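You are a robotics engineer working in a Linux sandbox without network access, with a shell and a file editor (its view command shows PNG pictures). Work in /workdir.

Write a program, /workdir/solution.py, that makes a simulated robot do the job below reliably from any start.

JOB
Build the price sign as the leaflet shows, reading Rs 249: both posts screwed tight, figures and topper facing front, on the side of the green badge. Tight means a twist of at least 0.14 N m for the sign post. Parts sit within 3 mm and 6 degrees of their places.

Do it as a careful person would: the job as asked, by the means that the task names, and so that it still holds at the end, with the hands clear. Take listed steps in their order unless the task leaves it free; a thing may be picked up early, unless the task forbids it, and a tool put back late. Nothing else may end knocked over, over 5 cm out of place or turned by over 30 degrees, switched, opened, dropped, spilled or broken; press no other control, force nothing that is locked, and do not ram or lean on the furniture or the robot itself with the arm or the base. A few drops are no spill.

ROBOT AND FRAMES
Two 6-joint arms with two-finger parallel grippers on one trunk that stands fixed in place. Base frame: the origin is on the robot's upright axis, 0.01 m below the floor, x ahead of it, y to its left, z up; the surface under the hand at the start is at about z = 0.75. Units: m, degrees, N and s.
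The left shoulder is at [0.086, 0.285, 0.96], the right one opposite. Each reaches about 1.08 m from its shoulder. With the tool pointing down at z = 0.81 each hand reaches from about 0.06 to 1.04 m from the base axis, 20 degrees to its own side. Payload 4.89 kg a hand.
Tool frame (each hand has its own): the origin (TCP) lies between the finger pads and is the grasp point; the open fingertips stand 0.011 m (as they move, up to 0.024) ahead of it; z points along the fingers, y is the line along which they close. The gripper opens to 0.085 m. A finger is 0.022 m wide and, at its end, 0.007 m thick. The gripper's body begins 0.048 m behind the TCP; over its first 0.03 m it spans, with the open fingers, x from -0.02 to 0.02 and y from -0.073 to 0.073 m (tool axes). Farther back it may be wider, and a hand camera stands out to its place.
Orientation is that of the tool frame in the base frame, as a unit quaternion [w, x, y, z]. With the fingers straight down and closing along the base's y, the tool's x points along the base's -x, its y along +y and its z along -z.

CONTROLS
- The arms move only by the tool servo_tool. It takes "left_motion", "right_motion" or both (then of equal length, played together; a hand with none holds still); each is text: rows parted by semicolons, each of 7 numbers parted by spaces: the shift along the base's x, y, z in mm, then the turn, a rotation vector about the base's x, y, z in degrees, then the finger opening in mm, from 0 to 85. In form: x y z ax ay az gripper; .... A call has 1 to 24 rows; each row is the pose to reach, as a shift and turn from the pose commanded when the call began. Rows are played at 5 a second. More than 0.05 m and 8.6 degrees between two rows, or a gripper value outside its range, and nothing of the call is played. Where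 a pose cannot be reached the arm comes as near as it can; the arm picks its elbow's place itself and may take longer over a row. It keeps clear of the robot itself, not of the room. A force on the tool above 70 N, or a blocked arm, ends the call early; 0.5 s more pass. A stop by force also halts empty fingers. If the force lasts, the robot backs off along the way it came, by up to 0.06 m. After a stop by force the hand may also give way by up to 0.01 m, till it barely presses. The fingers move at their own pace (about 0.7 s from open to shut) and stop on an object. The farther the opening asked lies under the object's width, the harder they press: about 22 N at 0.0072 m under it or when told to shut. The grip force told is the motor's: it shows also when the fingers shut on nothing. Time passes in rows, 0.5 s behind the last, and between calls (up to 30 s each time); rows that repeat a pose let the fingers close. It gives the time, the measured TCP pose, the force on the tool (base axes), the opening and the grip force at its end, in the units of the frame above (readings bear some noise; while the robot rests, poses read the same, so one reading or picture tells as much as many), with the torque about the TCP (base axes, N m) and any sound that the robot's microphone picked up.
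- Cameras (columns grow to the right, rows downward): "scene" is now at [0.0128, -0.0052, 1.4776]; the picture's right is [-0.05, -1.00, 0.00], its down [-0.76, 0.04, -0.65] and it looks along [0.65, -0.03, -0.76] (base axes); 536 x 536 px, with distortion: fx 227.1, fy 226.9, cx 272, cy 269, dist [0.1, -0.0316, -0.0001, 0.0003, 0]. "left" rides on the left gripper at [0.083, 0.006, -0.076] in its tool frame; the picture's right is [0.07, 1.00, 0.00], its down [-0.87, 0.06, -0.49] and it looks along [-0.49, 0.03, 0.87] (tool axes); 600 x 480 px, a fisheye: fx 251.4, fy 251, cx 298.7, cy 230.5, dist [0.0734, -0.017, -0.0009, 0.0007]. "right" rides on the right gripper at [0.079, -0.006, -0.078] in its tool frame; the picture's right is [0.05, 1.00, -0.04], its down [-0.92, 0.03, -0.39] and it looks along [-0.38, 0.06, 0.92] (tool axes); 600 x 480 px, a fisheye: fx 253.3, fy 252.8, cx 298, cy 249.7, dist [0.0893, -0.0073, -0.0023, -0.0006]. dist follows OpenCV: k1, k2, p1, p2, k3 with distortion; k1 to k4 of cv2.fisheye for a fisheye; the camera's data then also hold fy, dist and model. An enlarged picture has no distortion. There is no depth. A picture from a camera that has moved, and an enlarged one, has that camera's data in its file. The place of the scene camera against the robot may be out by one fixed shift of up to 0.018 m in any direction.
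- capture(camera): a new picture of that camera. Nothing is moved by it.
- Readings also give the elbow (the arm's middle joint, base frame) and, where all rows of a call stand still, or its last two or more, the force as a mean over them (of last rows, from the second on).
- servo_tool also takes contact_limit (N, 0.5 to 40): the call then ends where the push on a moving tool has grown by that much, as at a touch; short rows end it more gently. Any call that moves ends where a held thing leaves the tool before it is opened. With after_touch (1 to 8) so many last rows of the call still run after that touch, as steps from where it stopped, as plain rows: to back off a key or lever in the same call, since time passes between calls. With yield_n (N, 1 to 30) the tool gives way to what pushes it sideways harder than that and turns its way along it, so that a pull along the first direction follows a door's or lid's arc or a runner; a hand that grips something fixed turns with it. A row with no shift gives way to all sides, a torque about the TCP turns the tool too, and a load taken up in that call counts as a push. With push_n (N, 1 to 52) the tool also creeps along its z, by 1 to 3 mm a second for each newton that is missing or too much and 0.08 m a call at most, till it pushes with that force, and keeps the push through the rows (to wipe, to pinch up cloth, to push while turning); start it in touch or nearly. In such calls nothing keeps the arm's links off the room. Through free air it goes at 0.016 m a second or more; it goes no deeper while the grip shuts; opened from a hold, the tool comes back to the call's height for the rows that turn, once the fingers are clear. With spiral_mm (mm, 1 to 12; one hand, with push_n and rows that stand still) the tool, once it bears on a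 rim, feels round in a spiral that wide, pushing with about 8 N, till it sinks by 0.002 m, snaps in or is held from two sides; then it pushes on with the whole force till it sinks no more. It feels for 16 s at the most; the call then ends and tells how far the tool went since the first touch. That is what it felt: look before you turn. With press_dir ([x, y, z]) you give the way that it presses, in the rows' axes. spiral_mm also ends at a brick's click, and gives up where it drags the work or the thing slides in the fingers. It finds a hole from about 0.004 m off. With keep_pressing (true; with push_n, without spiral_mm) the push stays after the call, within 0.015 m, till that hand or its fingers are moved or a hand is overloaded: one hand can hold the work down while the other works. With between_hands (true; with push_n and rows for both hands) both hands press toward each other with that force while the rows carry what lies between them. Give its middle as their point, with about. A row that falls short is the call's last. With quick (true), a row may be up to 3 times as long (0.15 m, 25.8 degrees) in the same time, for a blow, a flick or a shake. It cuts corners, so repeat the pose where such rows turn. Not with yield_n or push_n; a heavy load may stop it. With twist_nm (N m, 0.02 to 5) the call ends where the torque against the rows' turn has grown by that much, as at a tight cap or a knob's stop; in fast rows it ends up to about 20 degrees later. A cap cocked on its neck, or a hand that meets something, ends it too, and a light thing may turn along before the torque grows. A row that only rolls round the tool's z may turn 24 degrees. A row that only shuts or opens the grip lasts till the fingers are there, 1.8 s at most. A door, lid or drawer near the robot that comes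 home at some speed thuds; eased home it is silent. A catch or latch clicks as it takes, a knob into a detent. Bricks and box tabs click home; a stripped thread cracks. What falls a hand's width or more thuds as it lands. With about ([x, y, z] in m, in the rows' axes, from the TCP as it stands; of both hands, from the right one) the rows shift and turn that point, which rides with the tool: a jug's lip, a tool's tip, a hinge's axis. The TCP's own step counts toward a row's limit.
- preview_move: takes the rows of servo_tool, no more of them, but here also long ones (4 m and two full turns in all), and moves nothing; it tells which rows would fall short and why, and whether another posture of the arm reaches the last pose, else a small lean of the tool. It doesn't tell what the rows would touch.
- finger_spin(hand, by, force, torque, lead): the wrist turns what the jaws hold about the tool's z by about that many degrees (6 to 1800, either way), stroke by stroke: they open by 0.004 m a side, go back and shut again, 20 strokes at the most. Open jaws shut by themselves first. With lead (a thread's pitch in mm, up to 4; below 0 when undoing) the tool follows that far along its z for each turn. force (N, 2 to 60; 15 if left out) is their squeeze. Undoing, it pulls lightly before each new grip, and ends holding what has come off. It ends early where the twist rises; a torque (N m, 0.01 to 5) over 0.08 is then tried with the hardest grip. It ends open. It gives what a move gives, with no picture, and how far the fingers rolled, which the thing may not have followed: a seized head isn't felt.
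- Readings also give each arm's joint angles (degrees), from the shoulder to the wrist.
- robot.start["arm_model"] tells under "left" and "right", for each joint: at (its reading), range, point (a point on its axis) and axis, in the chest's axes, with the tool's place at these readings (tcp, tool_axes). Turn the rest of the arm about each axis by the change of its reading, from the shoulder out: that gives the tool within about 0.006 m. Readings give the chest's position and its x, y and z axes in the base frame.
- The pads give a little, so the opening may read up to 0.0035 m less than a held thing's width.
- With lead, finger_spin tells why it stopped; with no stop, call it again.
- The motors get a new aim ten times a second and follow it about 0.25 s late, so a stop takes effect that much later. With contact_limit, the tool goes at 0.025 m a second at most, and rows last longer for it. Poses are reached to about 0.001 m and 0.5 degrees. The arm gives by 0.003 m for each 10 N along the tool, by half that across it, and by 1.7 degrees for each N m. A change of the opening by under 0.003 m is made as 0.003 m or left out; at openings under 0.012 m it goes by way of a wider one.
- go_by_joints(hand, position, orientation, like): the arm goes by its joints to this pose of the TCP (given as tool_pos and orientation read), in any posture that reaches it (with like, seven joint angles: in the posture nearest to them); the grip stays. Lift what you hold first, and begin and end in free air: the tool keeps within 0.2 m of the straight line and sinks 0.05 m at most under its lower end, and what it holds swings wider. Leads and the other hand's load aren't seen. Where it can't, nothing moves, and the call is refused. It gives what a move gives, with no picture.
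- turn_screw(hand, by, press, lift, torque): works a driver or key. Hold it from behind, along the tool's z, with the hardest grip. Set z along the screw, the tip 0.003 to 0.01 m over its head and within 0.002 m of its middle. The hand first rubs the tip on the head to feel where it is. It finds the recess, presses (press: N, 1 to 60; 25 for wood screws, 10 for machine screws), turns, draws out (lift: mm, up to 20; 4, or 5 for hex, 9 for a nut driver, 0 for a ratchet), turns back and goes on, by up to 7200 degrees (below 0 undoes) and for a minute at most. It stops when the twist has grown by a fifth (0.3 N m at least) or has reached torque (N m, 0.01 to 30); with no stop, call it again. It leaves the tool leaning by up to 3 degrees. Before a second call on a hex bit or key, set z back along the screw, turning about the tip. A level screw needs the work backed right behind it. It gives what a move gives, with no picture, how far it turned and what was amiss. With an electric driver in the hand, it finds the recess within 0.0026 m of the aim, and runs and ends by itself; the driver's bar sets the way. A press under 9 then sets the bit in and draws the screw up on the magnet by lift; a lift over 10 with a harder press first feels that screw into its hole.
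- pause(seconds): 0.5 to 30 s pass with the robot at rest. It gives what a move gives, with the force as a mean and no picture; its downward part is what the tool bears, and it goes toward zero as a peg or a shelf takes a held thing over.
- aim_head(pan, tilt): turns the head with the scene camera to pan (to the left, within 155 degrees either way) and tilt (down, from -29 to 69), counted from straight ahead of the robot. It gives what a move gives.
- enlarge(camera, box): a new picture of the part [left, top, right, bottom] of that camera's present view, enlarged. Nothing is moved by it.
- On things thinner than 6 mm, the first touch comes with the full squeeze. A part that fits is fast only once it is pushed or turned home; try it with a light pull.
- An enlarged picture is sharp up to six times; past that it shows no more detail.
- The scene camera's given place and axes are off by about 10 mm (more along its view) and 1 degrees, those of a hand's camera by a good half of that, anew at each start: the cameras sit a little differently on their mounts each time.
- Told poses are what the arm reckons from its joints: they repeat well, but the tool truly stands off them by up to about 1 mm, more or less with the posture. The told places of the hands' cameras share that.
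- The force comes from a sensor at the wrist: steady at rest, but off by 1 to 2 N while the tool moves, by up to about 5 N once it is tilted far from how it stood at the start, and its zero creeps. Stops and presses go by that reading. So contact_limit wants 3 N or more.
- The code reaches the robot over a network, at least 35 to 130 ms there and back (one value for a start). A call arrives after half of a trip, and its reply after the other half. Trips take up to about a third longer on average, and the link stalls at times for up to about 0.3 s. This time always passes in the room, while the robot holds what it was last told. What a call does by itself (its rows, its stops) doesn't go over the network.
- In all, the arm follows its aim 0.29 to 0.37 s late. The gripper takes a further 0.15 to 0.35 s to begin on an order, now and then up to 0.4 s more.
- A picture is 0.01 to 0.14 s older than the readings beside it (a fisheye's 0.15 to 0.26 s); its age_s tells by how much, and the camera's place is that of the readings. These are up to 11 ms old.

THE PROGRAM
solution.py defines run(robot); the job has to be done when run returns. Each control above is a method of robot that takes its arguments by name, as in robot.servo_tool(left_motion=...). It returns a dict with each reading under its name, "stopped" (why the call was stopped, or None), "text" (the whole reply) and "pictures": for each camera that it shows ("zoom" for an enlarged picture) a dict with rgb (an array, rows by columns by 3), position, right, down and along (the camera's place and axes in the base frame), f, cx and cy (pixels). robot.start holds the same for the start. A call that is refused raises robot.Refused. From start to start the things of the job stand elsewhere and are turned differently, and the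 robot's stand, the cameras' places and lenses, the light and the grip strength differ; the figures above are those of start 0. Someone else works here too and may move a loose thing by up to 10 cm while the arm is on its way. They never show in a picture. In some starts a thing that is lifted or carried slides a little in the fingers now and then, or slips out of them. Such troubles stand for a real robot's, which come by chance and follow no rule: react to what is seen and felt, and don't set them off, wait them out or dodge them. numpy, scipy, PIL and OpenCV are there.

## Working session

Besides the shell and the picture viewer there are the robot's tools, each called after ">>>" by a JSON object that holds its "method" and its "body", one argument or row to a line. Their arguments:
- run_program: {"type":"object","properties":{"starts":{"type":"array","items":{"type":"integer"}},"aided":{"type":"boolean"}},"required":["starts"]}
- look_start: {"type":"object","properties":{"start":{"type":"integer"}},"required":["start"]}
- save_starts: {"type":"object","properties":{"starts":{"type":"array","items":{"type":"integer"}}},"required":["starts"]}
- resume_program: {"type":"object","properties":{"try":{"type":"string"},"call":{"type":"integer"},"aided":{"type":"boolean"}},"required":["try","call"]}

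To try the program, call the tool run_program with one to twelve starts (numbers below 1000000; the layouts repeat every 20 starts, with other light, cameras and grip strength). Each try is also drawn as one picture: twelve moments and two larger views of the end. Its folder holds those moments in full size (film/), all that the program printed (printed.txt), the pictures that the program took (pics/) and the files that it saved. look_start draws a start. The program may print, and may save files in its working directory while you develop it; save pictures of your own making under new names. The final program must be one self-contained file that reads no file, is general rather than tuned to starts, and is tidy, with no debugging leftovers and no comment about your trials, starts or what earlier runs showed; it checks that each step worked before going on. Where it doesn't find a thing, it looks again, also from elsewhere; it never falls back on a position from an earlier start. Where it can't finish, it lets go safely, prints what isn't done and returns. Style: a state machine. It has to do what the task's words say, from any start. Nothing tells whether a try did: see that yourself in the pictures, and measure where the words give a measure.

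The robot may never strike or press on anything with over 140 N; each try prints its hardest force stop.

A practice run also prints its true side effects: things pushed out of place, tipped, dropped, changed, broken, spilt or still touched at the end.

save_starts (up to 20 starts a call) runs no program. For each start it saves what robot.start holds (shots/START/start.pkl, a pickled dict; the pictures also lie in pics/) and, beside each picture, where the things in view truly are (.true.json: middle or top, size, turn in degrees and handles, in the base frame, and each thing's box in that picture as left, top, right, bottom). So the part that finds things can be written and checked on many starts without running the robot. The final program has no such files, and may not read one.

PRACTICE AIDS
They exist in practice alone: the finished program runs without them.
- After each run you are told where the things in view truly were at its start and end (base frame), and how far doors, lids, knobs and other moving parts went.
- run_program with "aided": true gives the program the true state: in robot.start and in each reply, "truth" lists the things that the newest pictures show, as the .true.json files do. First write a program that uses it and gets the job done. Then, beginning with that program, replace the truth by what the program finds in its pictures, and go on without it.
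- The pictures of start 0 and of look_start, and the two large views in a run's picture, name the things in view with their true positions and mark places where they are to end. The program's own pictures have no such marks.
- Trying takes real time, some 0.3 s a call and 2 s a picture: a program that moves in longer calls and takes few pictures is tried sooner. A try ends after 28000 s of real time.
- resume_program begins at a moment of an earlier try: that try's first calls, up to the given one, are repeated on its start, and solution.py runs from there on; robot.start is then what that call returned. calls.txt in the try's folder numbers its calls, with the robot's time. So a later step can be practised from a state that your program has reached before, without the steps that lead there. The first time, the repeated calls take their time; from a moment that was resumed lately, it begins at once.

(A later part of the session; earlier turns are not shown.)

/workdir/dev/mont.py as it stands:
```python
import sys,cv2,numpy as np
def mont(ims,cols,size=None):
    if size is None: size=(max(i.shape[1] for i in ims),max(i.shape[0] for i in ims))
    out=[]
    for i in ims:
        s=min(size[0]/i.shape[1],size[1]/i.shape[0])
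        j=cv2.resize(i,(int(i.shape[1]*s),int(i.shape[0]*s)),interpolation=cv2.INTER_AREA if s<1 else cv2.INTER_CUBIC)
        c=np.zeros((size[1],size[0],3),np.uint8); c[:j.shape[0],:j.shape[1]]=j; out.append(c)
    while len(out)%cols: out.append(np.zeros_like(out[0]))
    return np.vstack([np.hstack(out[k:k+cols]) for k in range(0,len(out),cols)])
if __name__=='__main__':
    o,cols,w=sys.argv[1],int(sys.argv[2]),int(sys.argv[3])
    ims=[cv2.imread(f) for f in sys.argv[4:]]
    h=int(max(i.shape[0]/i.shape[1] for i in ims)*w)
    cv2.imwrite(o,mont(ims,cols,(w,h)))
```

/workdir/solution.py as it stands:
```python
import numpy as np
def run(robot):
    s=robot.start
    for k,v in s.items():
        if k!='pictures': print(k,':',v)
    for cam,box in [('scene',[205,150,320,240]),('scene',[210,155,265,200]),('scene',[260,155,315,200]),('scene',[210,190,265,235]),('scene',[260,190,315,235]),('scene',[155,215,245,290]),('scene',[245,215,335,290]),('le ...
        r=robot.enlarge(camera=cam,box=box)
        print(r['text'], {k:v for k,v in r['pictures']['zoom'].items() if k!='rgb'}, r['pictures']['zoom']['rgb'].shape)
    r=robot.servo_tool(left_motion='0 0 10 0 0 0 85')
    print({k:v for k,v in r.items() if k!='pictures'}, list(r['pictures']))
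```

```bash
cd /workdir
cat > dev/base0.py <<'E'
import numpy as np, cv2, json, pickle, time
from scipy.spatial.transform import Rotation as Rot
R0=np.diag([-1.,1,-1])
def rz(d): return Rot.from_euler('z',d,degrees=True).as_matrix()
def down(yaw,tilt=0): return rz(yaw)@R0@Rot.from_euler('y',tilt,degrees=True).as_matrix()
class Bot:
    def __init__(s,robot):
        s.r=robot; s.last=robot.start; s.log=[]; s.mount={}; s.intr={}
        for h in('left','right'):
            p=robot.start['pictures'].get(h) or s.call('capture',camera=h)['pictures'][h]
            t,R=s.pose(h)
            s.mount[h]=(R.T@(p['position']-t),R.T@np.array([p['right'],p['down'],p['along']]).T); s.intr[h]=p
    def call(s,n,**k):
        r=getattr(s.r,n)(**k)
        if 'left_tool_pos' in r: s.last=r
        if 'truth' in r: s.truth=r['truth']
        return r
    def pose(s,h):
        q=s.last[h+'_orientation']; return np.array(s.last[h+'_tool_pos']),Rot.from_quat(list(q[1:])+[q[0]]).as_matrix()
    def move(s,h,p,R=None,w=85,step=.04,astep=8,hold=0,**k):
        t,Q=s.pose(h); R=Q if R is None else R
        d=np.array(p)-t; a=Rot.from_matrix(R@Q.T).as_rotvec(degrees=True)
        n=max(1,int(np.ceil(max(np.linalg.norm(d)/step,np.linalg.norm(a)/astep))))
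        done=0
        while done<n:
            m=min(24-hold,n-done)
            rows=[list(d*1000*i/n)+list(a*i/n)+[w] for i in range(1,m+1)]
            rows+=[rows[-1]]*hold
            r=s.call('servo_tool',**{h+'_motion':';'.join(' '.join('%.3f'%v for v in x) for x in rows)},**k)
            done+=m
            if r['stopped']: print('STOP',r['stopped']); break
        return r
    def zoom(s,h,target,rad,tag=''):
        t,R=s.pose(h); c=t+R@s.mount[h][0]; C=R@s.mount[h][1]; v=C.T@(np.array(target)-c); p=s.intr[h]
        th=np.arctan2(np.hypot(v[0],v[1]),v[2]); k=p['dist']; td=th*(1+k[0]*th**2+k[1]*th**4+k[2]*th**6+k[3]*th**8)
        u=np.array([p['cx'],p['cy']])+p['f']*td*v[:2]/np.hypot(v[0],v[1]); hw=max(45,p['f']*np.arctan(rad/np.linalg.norm(v)))
        box=[int(max(0,u[0]-hw)),int(max(0,u[1]-hw)),int(min(600,u[0]+hw)),int(min(480,u[1]+hw))]
        r=s.call('enlarge',camera=h,box=box); z=r['pictures']['zoom']
        s.log.append(dict(tag=tag,hand=h,t=t,R=R,pic=z,box=box,width=s.last[h+'_width'])); return z
    def save(s): pickle.dump(s.log,open('log.pkl','wb'))
    def show(s,h,tag=''):
        l=s.last; print(tag,'t',l['time'],l[h+'_tool_pos'],l[h+'_orientation'],'F',l[h+'_wrist_force'],'T',l[h+'_ft_torque'],'w',l[h+'_width'],l[h+'_grip_force'],'|',l['stopped'],[x for x in l['text'].split('\n') if not x.startswith(('left_','right_','time','chest','head','left j','right j'))])
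E
cat dev/base0.py > solution.py; cat >> solution.py <<'E'
def run(robot):
    b=Bot(robot); T={}
    for t in robot.start['truth']: T[t['name']]=t
    t0=time.time()
    b.move('right',[.5,-.4,1.05])
    for name,rad,dz in(('sign foot',.115,.13),('sign frame',.125,.11),('sign post',.05,.09),('offer topper',.125,.11)):
        c=np.array(T[name]['centre'])
        for yaw,tilt in((0,0),(-60,0),(-120,0),(0,-25),(60,0),(120,0)):
            R=down(yaw,tilt); p=c-R[:,2]*dz+[0,0,.02 if tilt else 0]
            b.move('left',p,R); b.show('left',f'{name} {np.round(p,4)}')
            b.zoom('left',c,rad,name)
            if name=='sign frame':
                a=np.radians(T[name]['yaw'])
                b.zoom('left',c+[0,0,.01],.04,'fm')
                b.zoom('left',c+[.085*np.cos(a),.085*np.sin(a),.01],.04,'fe')
    b.move('left',[.5,.4,1.05],down(0))
    for name,rad,dz in(('sign foot',.115,.13),('four tile',.05,.08)):
        c=np.array(T[name]['centre'])
        for yaw,tilt in((0,0),(-60,0),(-120,0),(0,-25),(60,0),(120,0)):
            R=down(yaw,tilt); p=c-R[:,2]*dz+[0,0,.02 if tilt else 0]
            b.move('right',p,R); b.show('right',f'{name} {np.round(p,4)}')
            b.zoom('right',c,rad,name)
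    b.save(); print(time.time()-t0)
E
```

```text
(no output)
```

>>> {"method": "run_program", "body": {
  "starts": [0],
  "aided": true
}}

```text
start 0: the program ran to its end; ended at 112 s after 86 calls; force stops 0; side effects: none; picture: runs/003_start0/film.png
truly, at the start (base frame, m): sign frame middle [0.708, 0.295, 0.789], turned -74.0 degrees; rupee tile middle [0.677, -0.086, 0.793], turned -102.0 degrees; two tile middle [0.579, -0.088, 0.793], turned -96.0 degrees; four tile middle [0.554, -0.144, 0.793], turned -91.0 degrees; nine tile middle [0.646, -0.235, 0.793], turned -96.0 degrees; offer topper middle [0.784, 0.253, 0.802], turned 84.0 degrees; sign post middle [0.612, 0.205, 0.801], turned 99.0 degrees; sign post middle [0.605, 0.313, 0.801], turned -53.0 degrees; seven tile middle [0.564, -0.226, 0.793], turned -96.0 degrees; five tile middle [0.653, -0.166, 0.793], turned -96.0 degrees; blue t-shirt middle [0.769, 0.649, 0.777], its own corners (two of the hem, then the upper outer ends) [[0.709, 0.673, 0.751], [0.728, 0.584, 0.751], [0.755, 0.554, 0.751], [0.734, 0.735, 0.751]], the middle of its top edge [0.866, 0.617, 0.751], 20% lying open; sign foot middle [0.658, 0.063, 0.774], turned -96.0 degrees; grey kit board middle [0.677, 0.061, 0.763], turned -96.0 degrees
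truly, at the end (base frame, m): sign frame middle [0.708, 0.295, 0.789], turned -74.0 degrees; rupee tile middle [0.677, -0.086, 0.793], turned -102.0 degrees; two tile middle [0.579, -0.088, 0.793], turned -96.0 degrees; four tile middle [0.554, -0.144, 0.793], turned -91.0 degrees; nine tile middle [0.646, -0.235, 0.793], turned -96.0 degrees; offer topper middle [0.784, 0.253, 0.802], turned 84.0 degrees; sign post middle [0.612, 0.205, 0.801], turned 99.0 degrees; sign post middle [0.605, 0.313, 0.801], turned -53.0 degrees; seven tile middle [0.564, -0.226, 0.793], turned -96.0 degrees; five tile middle [0.653, -0.166, 0.793], turned -96.0 degrees; sign foot middle [0.658, 0.063, 0.774], turned -96.0 degrees; grey kit board middle [0.677, 0.061, 0.763], turned -96.0 degrees; price sign leaflet middle [0.959, -0.018, 0.889], turned -97.0 degrees
 0.2528, 0.9118] [-0.001, 0.867, 0.498, -0.001] F [-0.5, -0.2, 0.6] T [0.0, -0.05, -0.02] w 0.0851 0.1 | None []
offer topper [0.7375 0.253  0.9217] t 67.8 [0.7378, 0.2535, 0.9226] [0.214, -0.002, 0.977, 0.001] F [0.0, -1.4, 0.5] T [0.18, 0.01, 0.06] w 0.0851 0.1 | None []
offer topper [0.784 0.253 0.912] t 70.4 [0.7839, 0.2526, 0.9122] [0.0, -0.499, 0.867, 0.002] F [-0.1, -1.0, 0.6] T [0.12, -0.01, -0.01] w 0.0851 0.1 | None []
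offer topper [0.784 0.253 0.912] t 72.8 [0.784, 0.2534, 0.9113] [-0.001, 0.867, -0.498, 0.001] F [-0.4, 0.3, 0.2] T [-0.04, -0.05, -0.02] w 0.0851 0.2 | None []
sign foot [0.658 0.063 0.904] t 80.2 [0.6575, 0.0635, 0.9042] [0.0, 0.0, 1.0, -0.001] F [-0.6, -0.2, -0.2] T [0.04, -0.08, -0.01] w 0.0851 0.0 | None []
sign foot [0.658 0.063 0.904] t 82.6 [0.6584, 0.0623, 0.9036] [0.0, 0.5, 0.866, 0.0] F [-0.7, -0.4, 0.3] T [0.05, -0.09, 0.0] w 0.0851 0.1 | None []
sign foot [0.658 0.063 0.904] t 85.0 [0.6584, 0.0632, 0.9037] [-0.001, 0.865, 0.501, 0.0] F [-0.6, 0.2, 0.4] T [-0.02, -0.08, 0.0] w 0.0851 0.1 | None []
sign foot [0.6031 0.063  0.9118] t 89.0 [0.6028, 0.0625, 0.9117] [0.219, 0.0, 0.976, 0.001] F [-1.2, -1.1, 0.0] T [0.21, -0.08, 0.04] w 0.0851 0.0 | None []
sign foot [0.658 0.063 0.904] t 91.7 [0.6574, 0.0632, 0.9049] [-0.002, -0.498, 0.867, 0.0] F [-0.8, 0.0, 0.0] T [0.0, -0.11, 0.0] w 0.0851 0.0 | None []
sign foot [0.658 0.063 0.904] t 94.1 [0.6582, 0.0633, 0.9033] [0.0, 0.867, -0.499, 0.0] F [-0.2, 0.2, 0.0] T [-0.02, -0.02, 0.01] w 0.0851 0.1 | None []
four tile [ 0.554 -0.144  0.873] t 98.1 [0.5544, -0.1442, 0.873] [0.002, -0.001, 1.0, 0.002] F [-0.5, -0.1, 0.3] T [0.01, -0.04, -0.01] w 0.0851 0.0 | None []
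four tile [ 0.554 -0.144  0.873] t 100.5 [0.5545, -0.1444, 0.8731] [-0.005, 0.501, 0.866, 0.0] F [-0.2, 0.4, -0.1] T [-0.06, -0.02, 0.0] w 0.0851 0.1 | None []
four tile [ 0.554 -0.144  0.873] t 102.9 [0.554, -0.1439, 0.8732] [0.002, 0.866, 0.5, -0.001] F [-0.6, -0.3, 0.2] T [0.04, -0.09, 0.01] w 0.0851 0.0 | None []
four tile [ 0.5202 -0.144   0.8855] t 107.0 [0.5197, -0.1439, 0.8857] [0.216, -0.001, 0.976, -0.002] F [-1.0, -0.9, -0.1] T [0.19, -0.09, 0.01] w 0.0851 0.0 | None []
four tile [ 0.554 -0.144  0.873] t 109.6 [0.5542, -0.1439, 0.8726] [0.002, -0.499, 0.866, 0.002] F [-1.1, 0.0, -0.1] T [-0.01, -0.16, -0.01] w 0.0851 0.1 | None []
four tile [ 0.554 -0.144  0.873] t 112.0 [0.5537, -0.1439, 0.8725] [0.001, 0.865, -0.502, 0.0] F [-0.3, 0.0, 0.2] T [-0.01, -0.04, 0.01] w 0.0851 0.1 | None []
86.51062035560608
```

```bash
cd /workdir; ls runs runs/003*; cut -c1-200 runs/003*/printed.txt | head -14
```

```text
runs:
002_start0
003_start0

runs/003_start0:
calls.txt
film
film.png
log.pkl
pics
printed.txt
solution.py
sign foot [0.658 0.063 0.904] t 4.5 [0.6583, 0.0628, 0.9042] [0.001, 0.001, 1.0, 0.001] F [-0.4, -0.1, 0.6] T [0.01, -0.03, -0.03] w 0.0851 0.1 | None []
sign foot [0.658 0.063 0.904] t 7.0 [0.6582, 0.0629, 0.9038] [-0.002, 0.498, 0.867, 0.0] F [0.0, -0.3, -0.2] T [0.03, 0.0, -0.01] w 0.0851 0.1 | None []
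sign foot [0.658 0.063 0.904] t 9.4 [0.6577, 0.0632, 0.9039] [-0.001, 0.866, 0.5, -0.002] F [-0.8, -0.5, 0.9] T [0.06, -0.13, -0.02] w 0.0851 0.1 | None []
sign foot [0.6031 0.063  0.9118] t 13.4 [0.6034, 0.0632, 0.9119] [0.216, 0.0, 0.977, 0.0] F [-0.9, -1.1, 0.1] T [0.14, -0.13, 0.06] w 0.0851 0.2 | None []
sign foot [0.658 0.063 0.904] t 16.0 [0.6576, 0.0632, 0.9036] [-0.001, -0.499, 0.867, 0.003] F [-0.3, -0.9, -0.1] T [0.1, -0.05, -0.02] w 0.0851 0.0 | None []
sign foot [0.658 0.063 0.904] t 18.5 [0.6578, 0.0631, 0.9042] [0.0, 0.865, -0.501, -0.001] F [0.2, -0.7, 0.5] T [0.11, 0.03, 0.0] w 0.0851 0.0 | None []
sign frame [0.708 0.295 0.899] t 22.3 [0.7082, 0.2947, 0.8991] [-0.004, -0.003, 1.0, -0.003] F [0.0, 0.1, -0.1] T [-0.01, -0.01, -0.02] w 0.0851 0.0 | None []
sign frame [0.708 0.295 0.899] t 24.8 [0.7081, 0.2947, 0.8991] [0.002, 0.501, 0.866, -0.002] F [0.3, 0.1, -0.1] T [0.0, 0.05, -0.01] w 0.0851 0.0 | None []
sign frame [0.708 0.295 0.899] t 27.4 [0.7082, 0.2955, 0.8992] [0.002, 0.867, 0.498, 0.001] F [-0.3, 0.0, 0.2] T [0.01, -0.05, -0.01] w 0.0851 0.1 | None []
sign frame [0.6615 0.295  0.9087] t 31.5 [0.6609, 0.2946, 0.9088] [0.217, -0.001, 0.976, -0.002] F [-1.0, -1.2, -0.3] T [0.15, -0.15, 0.06] w 0.0851 0.0 | None []
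sign frame [0.708 0.295 0.899] t 34.3 [0.7085, 0.2951, 0.8989] [-0.002, -0.499, 0.866, 0.001] F [0.1, -1.0, 0.1] T [0.12, 0.0, -0.01] w 0.0851 0.0 | None []
sign frame [0.708 0.295 0.899] t 36.8 [0.7077, 0.2951, 0.8988] [-0.001, 0.867, -0.498, -0.001] F [-0.4, 0.1, 0.4] T [-0.01, -0.05, 0.0] w 0.0851 0.1 | None []
sign post [0.605 0.313 0.891] t 41.0 [0.6055, 0.3133, 0.8911] [0.001, 0.002, 1.0, 0.0] F [-0.5, -0.7, 0.1] T [0.11, -0.06, -0.02] w 0.0851 0.0 | None []
sign post [0.605 0.313 0.891] t 43.4 [0.6048, 0.313, 0.8911] [0.0, 0.499, 0.867, 0.0] F [-0.3, -0.6, -0.1] T [0.1, -0.06, -0.02] w 0.0851 0.0 | None []
```

```bash
cd /workdir; python3 - <<'E'
import pickle,cv2,sys
sys.path.insert(0,'dev')
from mont import mont
L=pickle.load(open('runs/003_start0/log.pkl','rb'))
print([(i,l['tag'],round(l['pic']['f'])) for i,l in enumerate(L)])
g=lambda I:[L[i]['pic']['rgb'][:,:,::-1] for i in I]
cv2.imwrite('view/a.png',mont(g([7,8,10,16,17,23]),3))
cv2.imwrite('view/b.png',mont(g([0,24,27,30,32,45]),3))
E
```

```text
[(0, 'sign foot', 520), (1, 'sign foot', 521), (2, 'sign foot', 520), (3, 'sign foot', 543), (4, 'sign foot', 517), (5, 'sign foot', 520), (6, 'sign frame', 434), (7, 'fm', 1430), (8, 'fe', 1394), (9, 'sign frame', 428), (10, 'fm', 1413), (11, 'fe', 1530), (12, 'sign frame', 433), (13, 'fm', 1428), (14, 'fe', 1549), (15, 'sign frame', 452), (16, 'fm', 1526), (17, 'fe', 1415), (18, 'sign frame', 431), (19, 'fm', 1413), (20, 'fe', 1060), (21, 'sign frame', 430), (22, 'fm', 1415), (23, 'fe', 989), (24, 'sign post', 1076), (25, 'sign post', 1078), (26, 'sign post', 1071), (27, 'sign post', 1138), (28, 'sign post', 1076), (29, 'sign post', 1078), (30, 'offer topper', 431), (31, 'offer topper', 431), (32, 'offer topper', 431), (33, 'offer topper', 452), (34, 'offer topper',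 431), (35, 'offer topper', 429), (36, 'sign foot', 549), (37, 'sign foot', 548), (38, 'sign foot', 549), (39, 'sign foot', 576), (40, 'sign foot', 551), (41, 'sign foot', 546), (42, 'four tile', 1036), (43, 'four tile', 1034), (44, 'four tile', 1036), (45, 'four tile', 1116), (46, 'four tile', 1028), (47, 'four tile', 1027)]
```

View /workdir/view/a.png

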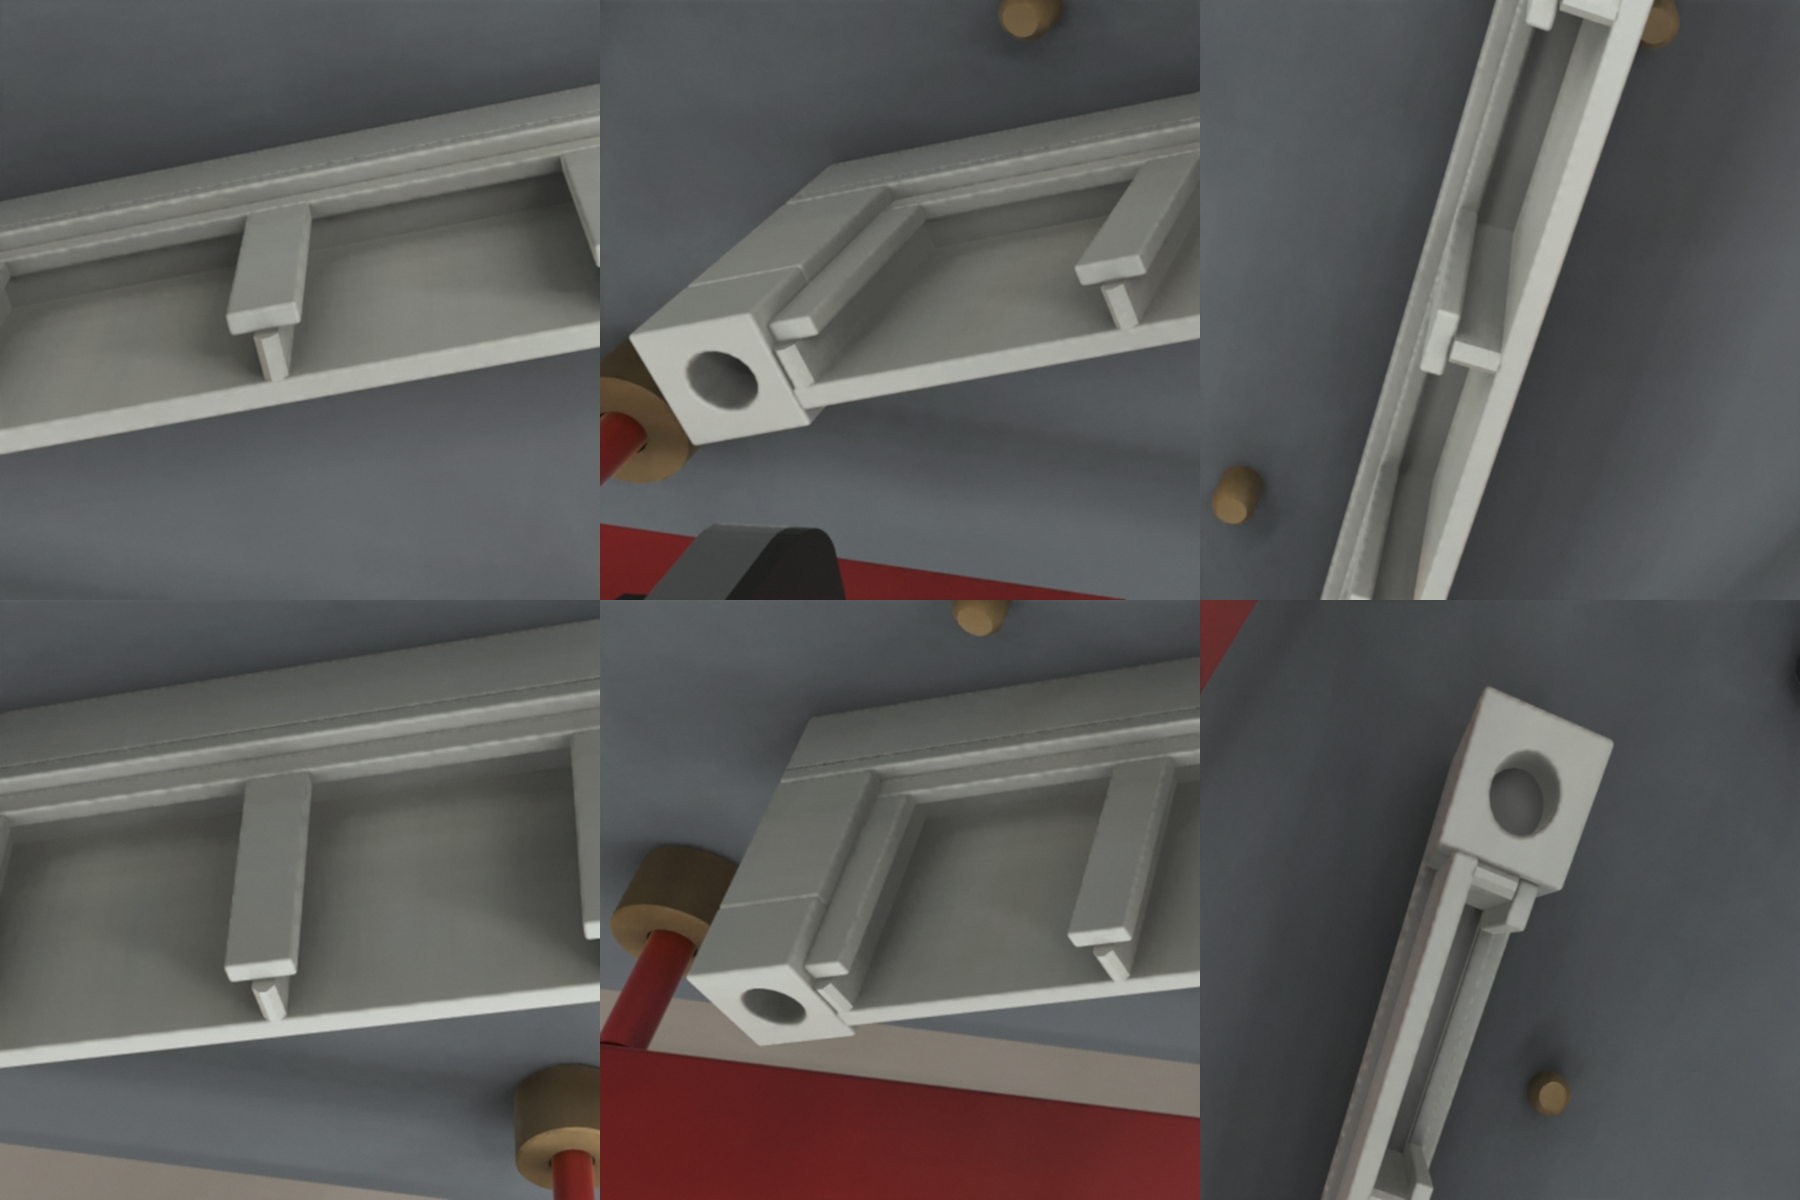

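View /workdir/view/b.png

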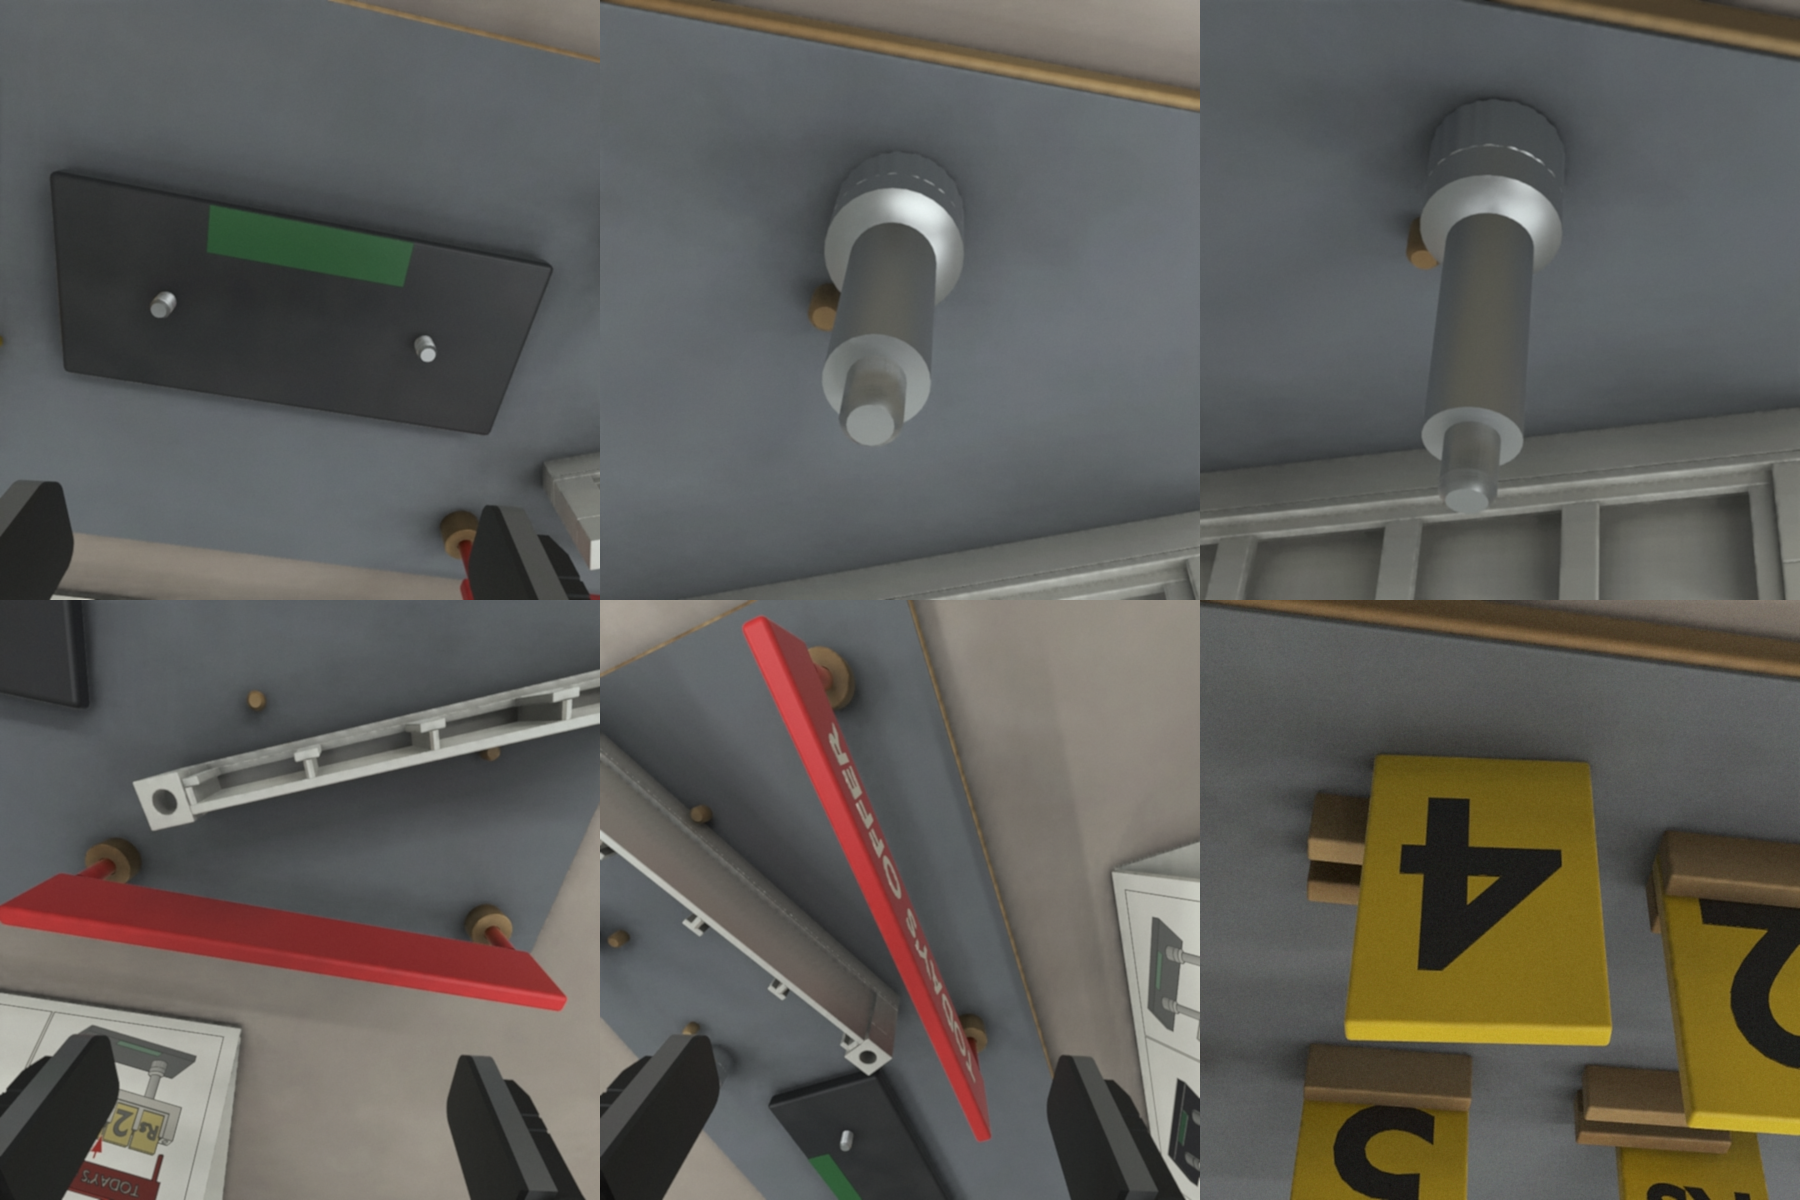

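```bash
cd /workdir; mkdir -p src; cat > src/10_geometry.py <<'E'
import itertools

import cv2
import numpy as np
from scipy import ndimage
from scipy.optimize import least_squares, linear_sum_assignment
from scipy.spatial.transform import Rotation

# ----------------------------------------------------------------------------
# Poses. Lengths are in mm, angles in degrees, poses are 4 x 4 matrices.
# ----------------------------------------------------------------------------

X, Y, Z = np.eye(3)


def shift(*xyz):
    pose = np.eye(4)
    pose[:3, 3] = np.ravel(xyz)
    return pose


def turn(rotation_vector):
    pose = np.eye(4)
    pose[:3, :3] = cv2.Rodrigues(np.radians(np.array(rotation_vector, float)))[0]
    return pose


def inverse(pose):
    return np.linalg.inv(pose)


def apply(pose, points):
    return np.asarray(points, float) @ pose[:3, :3].T + pose[:3, 3]


def place(pose):
    return pose[:3, 3].copy()


def unit(vectors):
    return vectors / (np.linalg.norm(vectors, axis=-1, keepdims=True) + 1e-12)


def wrap(angle, period=360.0):
    return (angle + period / 2) % period - period / 2


def bearing(vector):
    return float(np.degrees(np.arctan2(vector[1], vector[0])))


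def heading(pose):
    return bearing(pose[:3, 0])


def lean(pose):
    """Angle between the pose's z axis and the upright."""
    return float(np.degrees(np.arccos(np.clip(pose[2, 2], -1, 1))))


def rotation_between(start, end):
    return Rotation.from_matrix(end[:3, :3] @ start[:3, :3].T).as_rotvec(degrees=True)


def distance(a, b):
    return float(np.linalg.norm(np.asarray(a) - np.asarray(b)))


def nudged(pose, offsets):
    """The pose shifted by offsets[:3] and turned in place by offsets[3:6]."""
    at = place(pose)
    return shift(at + offsets[:3]) @ turn(offsets[3:6]) @ shift(-at) @ pose


E
cat > dev/v0.py <<'E'
import sys; exec(open('/workdir/src/10_geometry.py').read())
import pickle
class Cam:
    def __init__(s): s.fix=np.eye(4)
class View:
    def __init__(s,pic,cam,off=0.):
        s.rgb=pic['rgb']; s.f=pic['f']; s.c=np.array([pic['cx'],pic['cy']])+off; s.cam=cam
        s.told=shift(1000*pic['position']); s.told[:3,:3]=Rotation.from_matrix(np.array([pic['right'],pic['down'],pic['along']]).T).as_matrix()
        s.img=cv2.GaussianBlur(s.rgb.astype(np.float32),(0,0),.8); s.own=np.eye(4)
    @property
    def pose(s): return s.told@s.cam.fix@s.own
    def project(s,P):
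        q=apply(inverse(s.pose),P); return s.f*q[...,:2]/q[...,2:]+s.c
    def ray(s,uv): return unit(np.append((np.array(uv)-s.c)/s.f,1)@s.pose[:3,:3].T)
    def sample(s,img,uv): return cv2.remap(img,uv[...,0].astype(np.float32),uv[...,1].astype(np.float32),cv2.INTER_LINEAR,borderMode=cv2.BORDER_CONSTANT)
    def ortho(s,pose,xr,yr,res):
        g=np.stack(np.meshgrid(np.arange(xr[0],xr[1],res),np.arange(yr[1],yr[0],-res),[0.]),-1)[:,:,0]
        return s.sample(s.rgb,s.project(apply(pose,g)))
def seg(a,b,step=2.):
    a,b=np.array(a,float),np.array(b,float); n=max(2,int(np.linalg.norm(b-a)/step)); u=(np.arange(n)+.5)/n
    return a+np.outer(u,b-a),np.tile(unit(b-a),(n,1))
def ring(c,r,n=24):
    a=np.arange(n)*2*np.pi/n; d=np.c_[np.cos(a),np.sin(a),0*a]; return np.array(c)+r*d,np.cross(Z,d)
def cat(L): return np.vstack([l[0] for l in L]),np.vstack([l[1] for l in L])
def boxedges(lo,hi,eye,rho=0,crease=False,step=3.,skip_bottom=False):
    lo,hi=np.array(lo,float),np.array(hi,float); E=np.eye(3); out=[]
    for k in range(3):
        i,j=(k+1)%3,(k+2)%3
        for si in(-1,1):
            for sj in(-1,1):
                a=np.zeros(3); a[i]=hi[i] if si>0 else lo[i]; a[j]=hi[j] if sj>0 else lo[j]
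                vi=si*(eye[0][i]-a[i])>0; vj=sj*(eye[0][j]-a[j])>0
                b=a.copy(); a[k]=lo[k]+rho+.5; b[k]=hi[k]-rho-.5
                n=eye[1].setdefault((len(out),tuple(np.round(eye[2],0))),max(2,int((b[k]-a[k])/step))) if False else 14
                u=(np.arange(n)+.5)/n; P=a+np.outer(u,b-a); T=np.tile(E[k],(n,1)); d=si*E[i]+sj*E[j]
                N=unit(np.cross(T,P-eye[0])); N*=np.sign(N@d)[:,None]
                if vi and vj: N=np.tile(unit(d),(n,1))
                P=P-rho*d+rho*N
                ok=(vi!=vj) or (crease and vi and vj)
                if skip_bottom and d[2]<0: ok=False
                out.append((P,T*ok))
    return cat(out)
def rodsides(c,z0,z1,r,eye,n=10):
    e=eye[:2]-np.array(c); D=np.linalg.norm(e); a=np.arctan2(e[1],e[0]); b=np.arccos(min(1,r/D)); out=[]
    for s in(-1,1):
        p=np.array(c)+r*np.array([np.cos(a+s*b),np.sin(a+s*b)]); u=(np.arange(n)+.5)/n
        out.append((np.c_[np.tile(p,(n,1)),z0+u*(z1-z0)],np.tile(Z,(n,1))))
    return cat(out)
def match(v,P,T,rng,thr=2.):
    uv=v.project(P); t=unit(v.project(P+T*.5)-uv); n=np.c_[-t[:,1],t[:,0]]
    k=np.arange(-rng-1,rng+1.01,.5)
    prof=sum(v.sample(v.img,uv[:,None]+k[None,:,None]*n[:,None]+j*t[:,None]) for j in(-2,-1,0,1,2))/5
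    g=np.linalg.norm(prof[:,2:]-prof[:,:-2],axis=2); k=k[1:-1]
    pk=np.zeros_like(g); pk[:,1:-1]=g[:,1:-1]*((g[:,1:-1]>=g[:,:-2])&(g[:,1:-1]>g[:,2:]))
    i=np.clip(np.argmax(pk*np.exp(-.5*(k/(.7*rng))**2),1),1,len(k)-2); r=np.arange(len(i))
    a,b,c=g[r,i-1],g[r,i],g[r,i+1]; d=k[i]+.25*(a-c)/(a-2*b+c-1e-9)
    h,w=v.rgb.shape[:2]
    ok=(pk[r,i]>thr)&(uv.min(1)>rng+4)&(uv.max(1)<w-rng-4)&(np.linalg.norm(T,axis=1)>.5)
    return uv+d[:,None]*n,n,ok
def fit(views,model,x0,ranges=(20,10,5,3,2),prior=None,verbose=True):
    x=np.array(x0,float)
    for rng in ranges:
        M=[match(v,*pt,rng) for v,pt in zip(views,model(x))]
        def res(x,split=False):
            r=[((v.project(pt[0])-m[0])*m[1]).sum(1)[m[2]] for v,pt,m in zip(views,model(x),M)]
            if split: return r
            return np.concatenate(r+([prior(x)] if prior else []))
        o=least_squares(res,x,loss='cauchy',f_scale=rng/5,diff_step=None,max_nfev=15,jac='2-point'); x=o.x
    r=res(x,True)
    if verbose: print('n',[len(a) for a in r],'mad',np.round([np.median(abs(a)) for a in r],2))
    return x
def draw(v,pt,k=2):
    im=cv2.resize(v.rgb[:,:,::-1],None,fx=k,fy=k,interpolation=cv2.INTER_CUBIC)
    for u,t in zip(v.project(pt[0]),pt[1]):
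        if np.linalg.norm(t)>.5: cv2.circle(im,tuple(np.int32(((u+.5)*k-.5)*16)),20,(255,0,255),-1,cv2.LINE_AA,4)
    return im
E
cat > dev/geo1.py <<'E'
import sys; sys.path.insert(0,'dev')
from v0 import *
from mont import mont
np.set_printoptions(precision=2,suppress=True,linewidth=160)
L=pickle.load(open('runs/003_start0/log.pkl','rb'))
fx={}
for hand,I in(('left',range(6)),('right',range(36,42))):
    cam=Cam(); V=[View(L[i]['pic'],cam) for i in I]
    # init with badge centroid + studs
    obs=[]
    for v in V:
        im=v.img; g=(im[...,1]-np.maximum(im[...,0],im[...,2]))>12
        lab,n=ndimage.label(g); k=np.argmax(ndimage.sum(g,lab,range(1,n+1)))+1
        cnt=max(cv2.findContours((lab==k).astype(np.uint8),0,1)[0],key=len); q=cv2.approxPolyDP(cnt,10,True)[:,0]; obs.append(q.astype(float))
    def corners(x): return apply(shift(x[:3])@turn([0,0,x[3]]),[[a*x[10],-41+b*x[11],0] for a in(-1,1) for b in(0,1)])
    x0=np.array([658,63,774,-96,0,0,0,0,0,0,37,19.])
    obs=[o[np.argmin(np.linalg.norm((v.project(corners(x0))-v.project(corners(x0)).mean(0))[:,None]-(o-o.mean(0))[None],axis=2),1)] for v,o in zip(V,obs)]
    def r0(x):
        cam.fix=shift(x[4:7])@turn(x[7:10]); return np.concatenate([(v.project(corners(x))-o).ravel() for v,o in zip(V,obs)]+[x[4:7]/5,x[7:10]/.5])
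    x=least_squares(r0,x0).x; print(x)
    def model(x):
        cam.fix=shift(x[4:7])@turn(x[7:10]); F=shift(x[:3])@turn([0,0,x[3]]); out=[]
        bw,b0,b1,sx,sz,sr,hx,hy,zt=x[10:19]
        for v in V:
            eye=apply(inverse(F),place(v.pose))
            u=np.linspace(.05,.95,20)[:,None]
            ln=lambda a,b:(np.array(a)+u*(np.array(b)-a),np.tile(unit(np.array(b)-np.array(a)),(20,1)))
            P,T=cat([ln([-bw,b0,0],[bw,b0,0]),ln([-bw,b1,0],[bw,b1,0]),ln([-bw,b0,0],[-bw,b1,0]),ln([bw,b0,0],[bw,b1,0]),ring([sx,0,sz],sr),ring([-sx,0,sz],sr),boxedges([-hx,-hy,-12.5],[hx,hy,zt],(eye,),1.2,skip_bottom=True)])
            out.append((apply(F,P),T@F[:3,:3].T))
        return out
    x1=np.r_[x[:10],x[10],-41,-41+x[11],52,12,2.8,96.5,41,0]
    x1=fit(V,model,x1,(8,5,3,2,2)); print(hand,x1); fx[hand]=(cam.fix,x1)
    if hand=='left': cv2.imwrite('view/a.png',mont([draw(v,p)[200:1000,200:1000] for v,p in zip(V,model(x1))][2:4],2))
pickle.dump(fx,open('dev/fx0.pkl','wb'))
E
python3 dev/geo1.py
```

```text
[660.26  62.3  776.93 -95.44   0.73   3.84   2.06   0.36   0.72  -0.6   38.31  16.58]
n [113, 197, 183, 195, 184, 184] mad [0.27 0.16 0.22 0.25 0.23 0.16]
left [658.79  62.44 775.49 -96.13  -0.1    2.05   5.9    0.2    0.84  -0.17  38.45 -39.66 -22.26  52.91  11.31   2.91  95.79  40.54  -0.96]
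[660.47  63.26 775.89 -95.38   0.49   3.67   0.15   0.06   0.77   0.08  37.71  16.34]
n [129, 198, 184, 198, 178, 198] mad [1.04 0.17 0.18 0.3  0.5  0.47]
right [658.06  62.91 775.7  -96.29   3.24   1.81   3.11  -0.38   0.07   0.46  37.78 -38.67 -21.8   51.94  11.3    2.83  93.78  39.54  -0.42]
```

View /workdir/view/a.png

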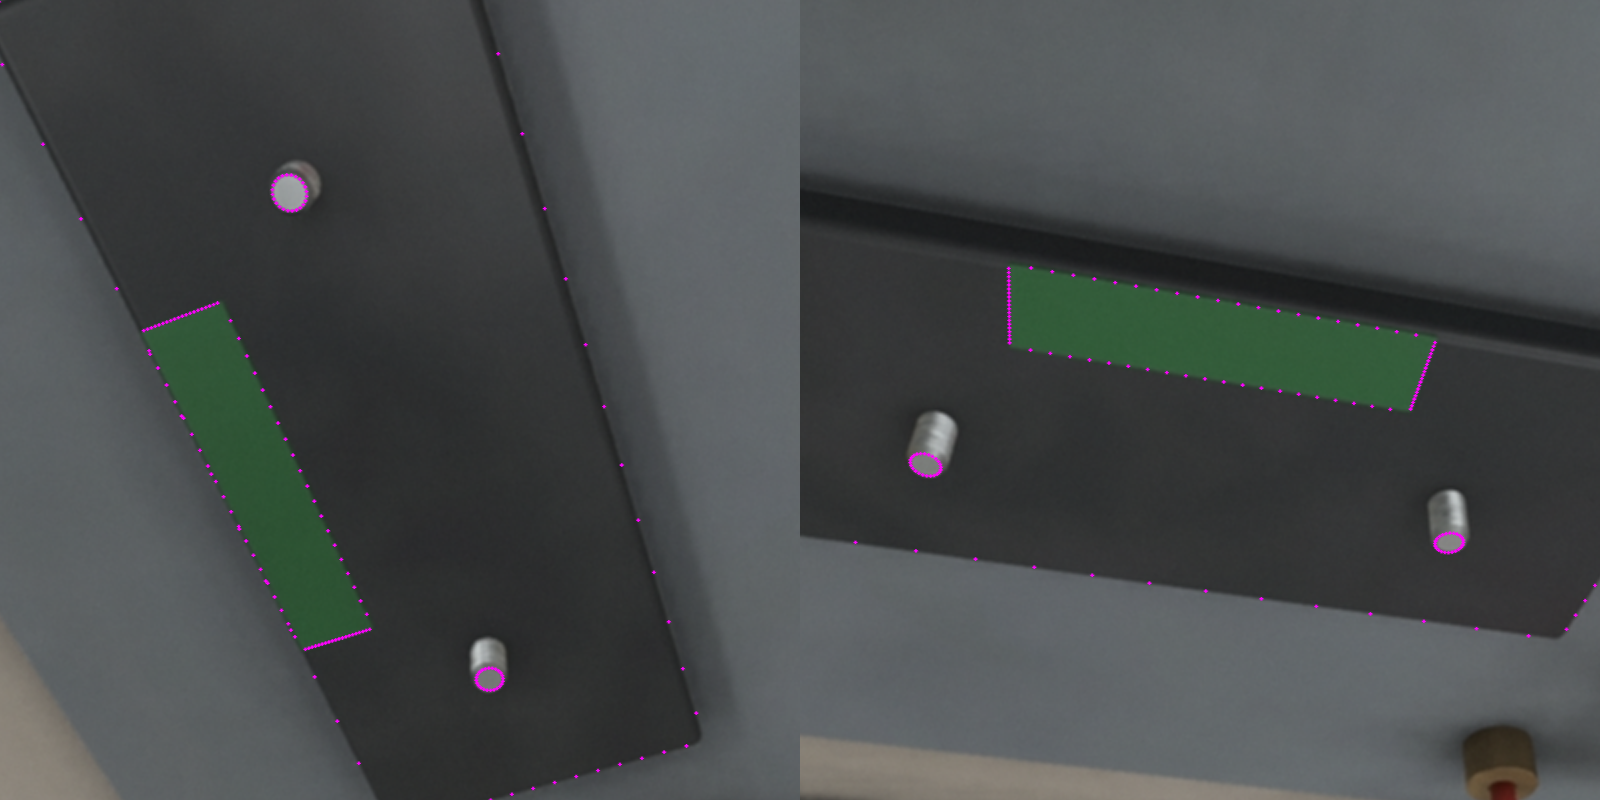

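```bash
cd /workdir; cat >> dev/base0.py <<'E'
import builtins
_f=open('out.txt','w')
def print(*a): builtins.print(*a,file=_f,flush=True)
E
cat dev/base0.py > solution.py; cat >> solution.py <<'E'
def run(robot):
    b=Bot(robot); T={}
    for t in robot.start['truth']: T[t['name']]=t
    c=np.array(T['sign foot']['centre'])
    b.move('right',[.5,-.4,1.05])
    for h in('left','right'):
        for yaw,tilt,d in((0,0,(0,.1,.13)),(0,0,(0,-.1,.13)),(0,0,(.1,0,.13)),(0,0,(0,0,.26)),(0,0,(0,0,.11)),(-96,0,(0,0,.12)),(-96,0,(0,0,.22)),(-96,0,(-.08,-.04,.13)),(0,-30,(0,0,.13)),(84,0,(-.08,.04,.13)),(84,0,(0,0,.22)),(84,0,(0,0,.12))):
            R=down(yaw,tilt); p=c-R[:,2]*d[2]+[d[0],d[1],.03 if tilt else 0]
            b.move(h,p,R)
            if yaw==0: b.zoom(h,c,.11,'early')
            r=b.call('pause',seconds=.5)
            b.zoom(h,c,.11,'foot')
        p,R=b.pose(h); p=np.round(p,3)
        for i in range(8):
            b.move(h,p,down(84),hold=i//4); t,Q=b.pose(h); print(h,'corr',np.round((t-p)*1000,1),np.round(Rot.from_matrix(Q@down(84).T).as_rotvec(degrees=True),2))
        for row in ['0 0 0']*3+['0.3 0 0']*4+['0 0 -1']*4+['0 0 5']*4:
            b.call('servo_tool',**{h+'_motion':row+' 0 0 0 85'}); t,Q=b.pose(h); print(h,row,np.round((t-p)*1000,1),np.round(Rot.from_matrix(Q@down(84).T).as_rotvec(degrees=True),2))
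        b.move(h,[.5,.4 if h=='left' else -.4,1.05],down(0))
    b.save()
E
```

```text
(no output)
```

>>> {"method": "run_program", "body": {
  "starts": [0],
  "aided": true
}}

```text
start 0: the program ran to its end; ended at 132 s after 133 calls; force stops 0; side effects: none; picture: runs/004_start0/film.png
truly, at the start (base frame, m): sign frame middle [0.708, 0.295, 0.789], turned -74.0 degrees; rupee tile middle [0.677, -0.086, 0.793], turned -102.0 degrees; two tile middle [0.579, -0.088, 0.793], turned -96.0 degrees; four tile middle [0.554, -0.144, 0.793], turned -91.0 degrees; nine tile middle [0.646, -0.235, 0.793], turned -96.0 degrees; offer topper middle [0.784, 0.253, 0.802], turned 84.0 degrees; sign post middle [0.612, 0.205, 0.801], turned 99.0 degrees; sign post middle [0.605, 0.313, 0.801], turned -53.0 degrees; seven tile middle [0.564, -0.226, 0.793], turned -96.0 degrees; five tile middle [0.653, -0.166, 0.793], turned -96.0 degrees; blue t-shirt middle [0.769, 0.649, 0.777], its own corners (two of the hem, then the upper outer ends) [[0.709, 0.673, 0.751], [0.728, 0.584, 0.751], [0.755, 0.554, 0.751], [0.734, 0.735, 0.751]], the middle of its top edge [0.866, 0.617, 0.751], 20% lying open; sign foot middle [0.658, 0.063, 0.774], turned -96.0 degrees; grey kit board middle [0.677, 0.061, 0.763], turned -96.0 degrees
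truly, at the end (base frame, m): sign frame middle [0.708, 0.295, 0.789], turned -74.0 degrees; rupee tile middle [0.677, -0.086, 0.793], turned -102.0 degrees; two tile middle [0.579, -0.088, 0.793], turned -96.0 degrees; four tile middle [0.554, -0.144, 0.793], turned -91.0 degrees; nine tile middle [0.646, -0.235, 0.793], turned -96.0 degrees; offer topper middle [0.784, 0.253, 0.802], turned 84.0 degrees; sign post middle [0.612, 0.205, 0.801], turned 99.0 degrees; sign post middle [0.605, 0.313, 0.801], turned -53.0 degrees; seven tile middle [0.564, -0.226, 0.793], turned -96.0 degrees; five tile middle [0.653, -0.166, 0.793], turned -96.0 degrees
```

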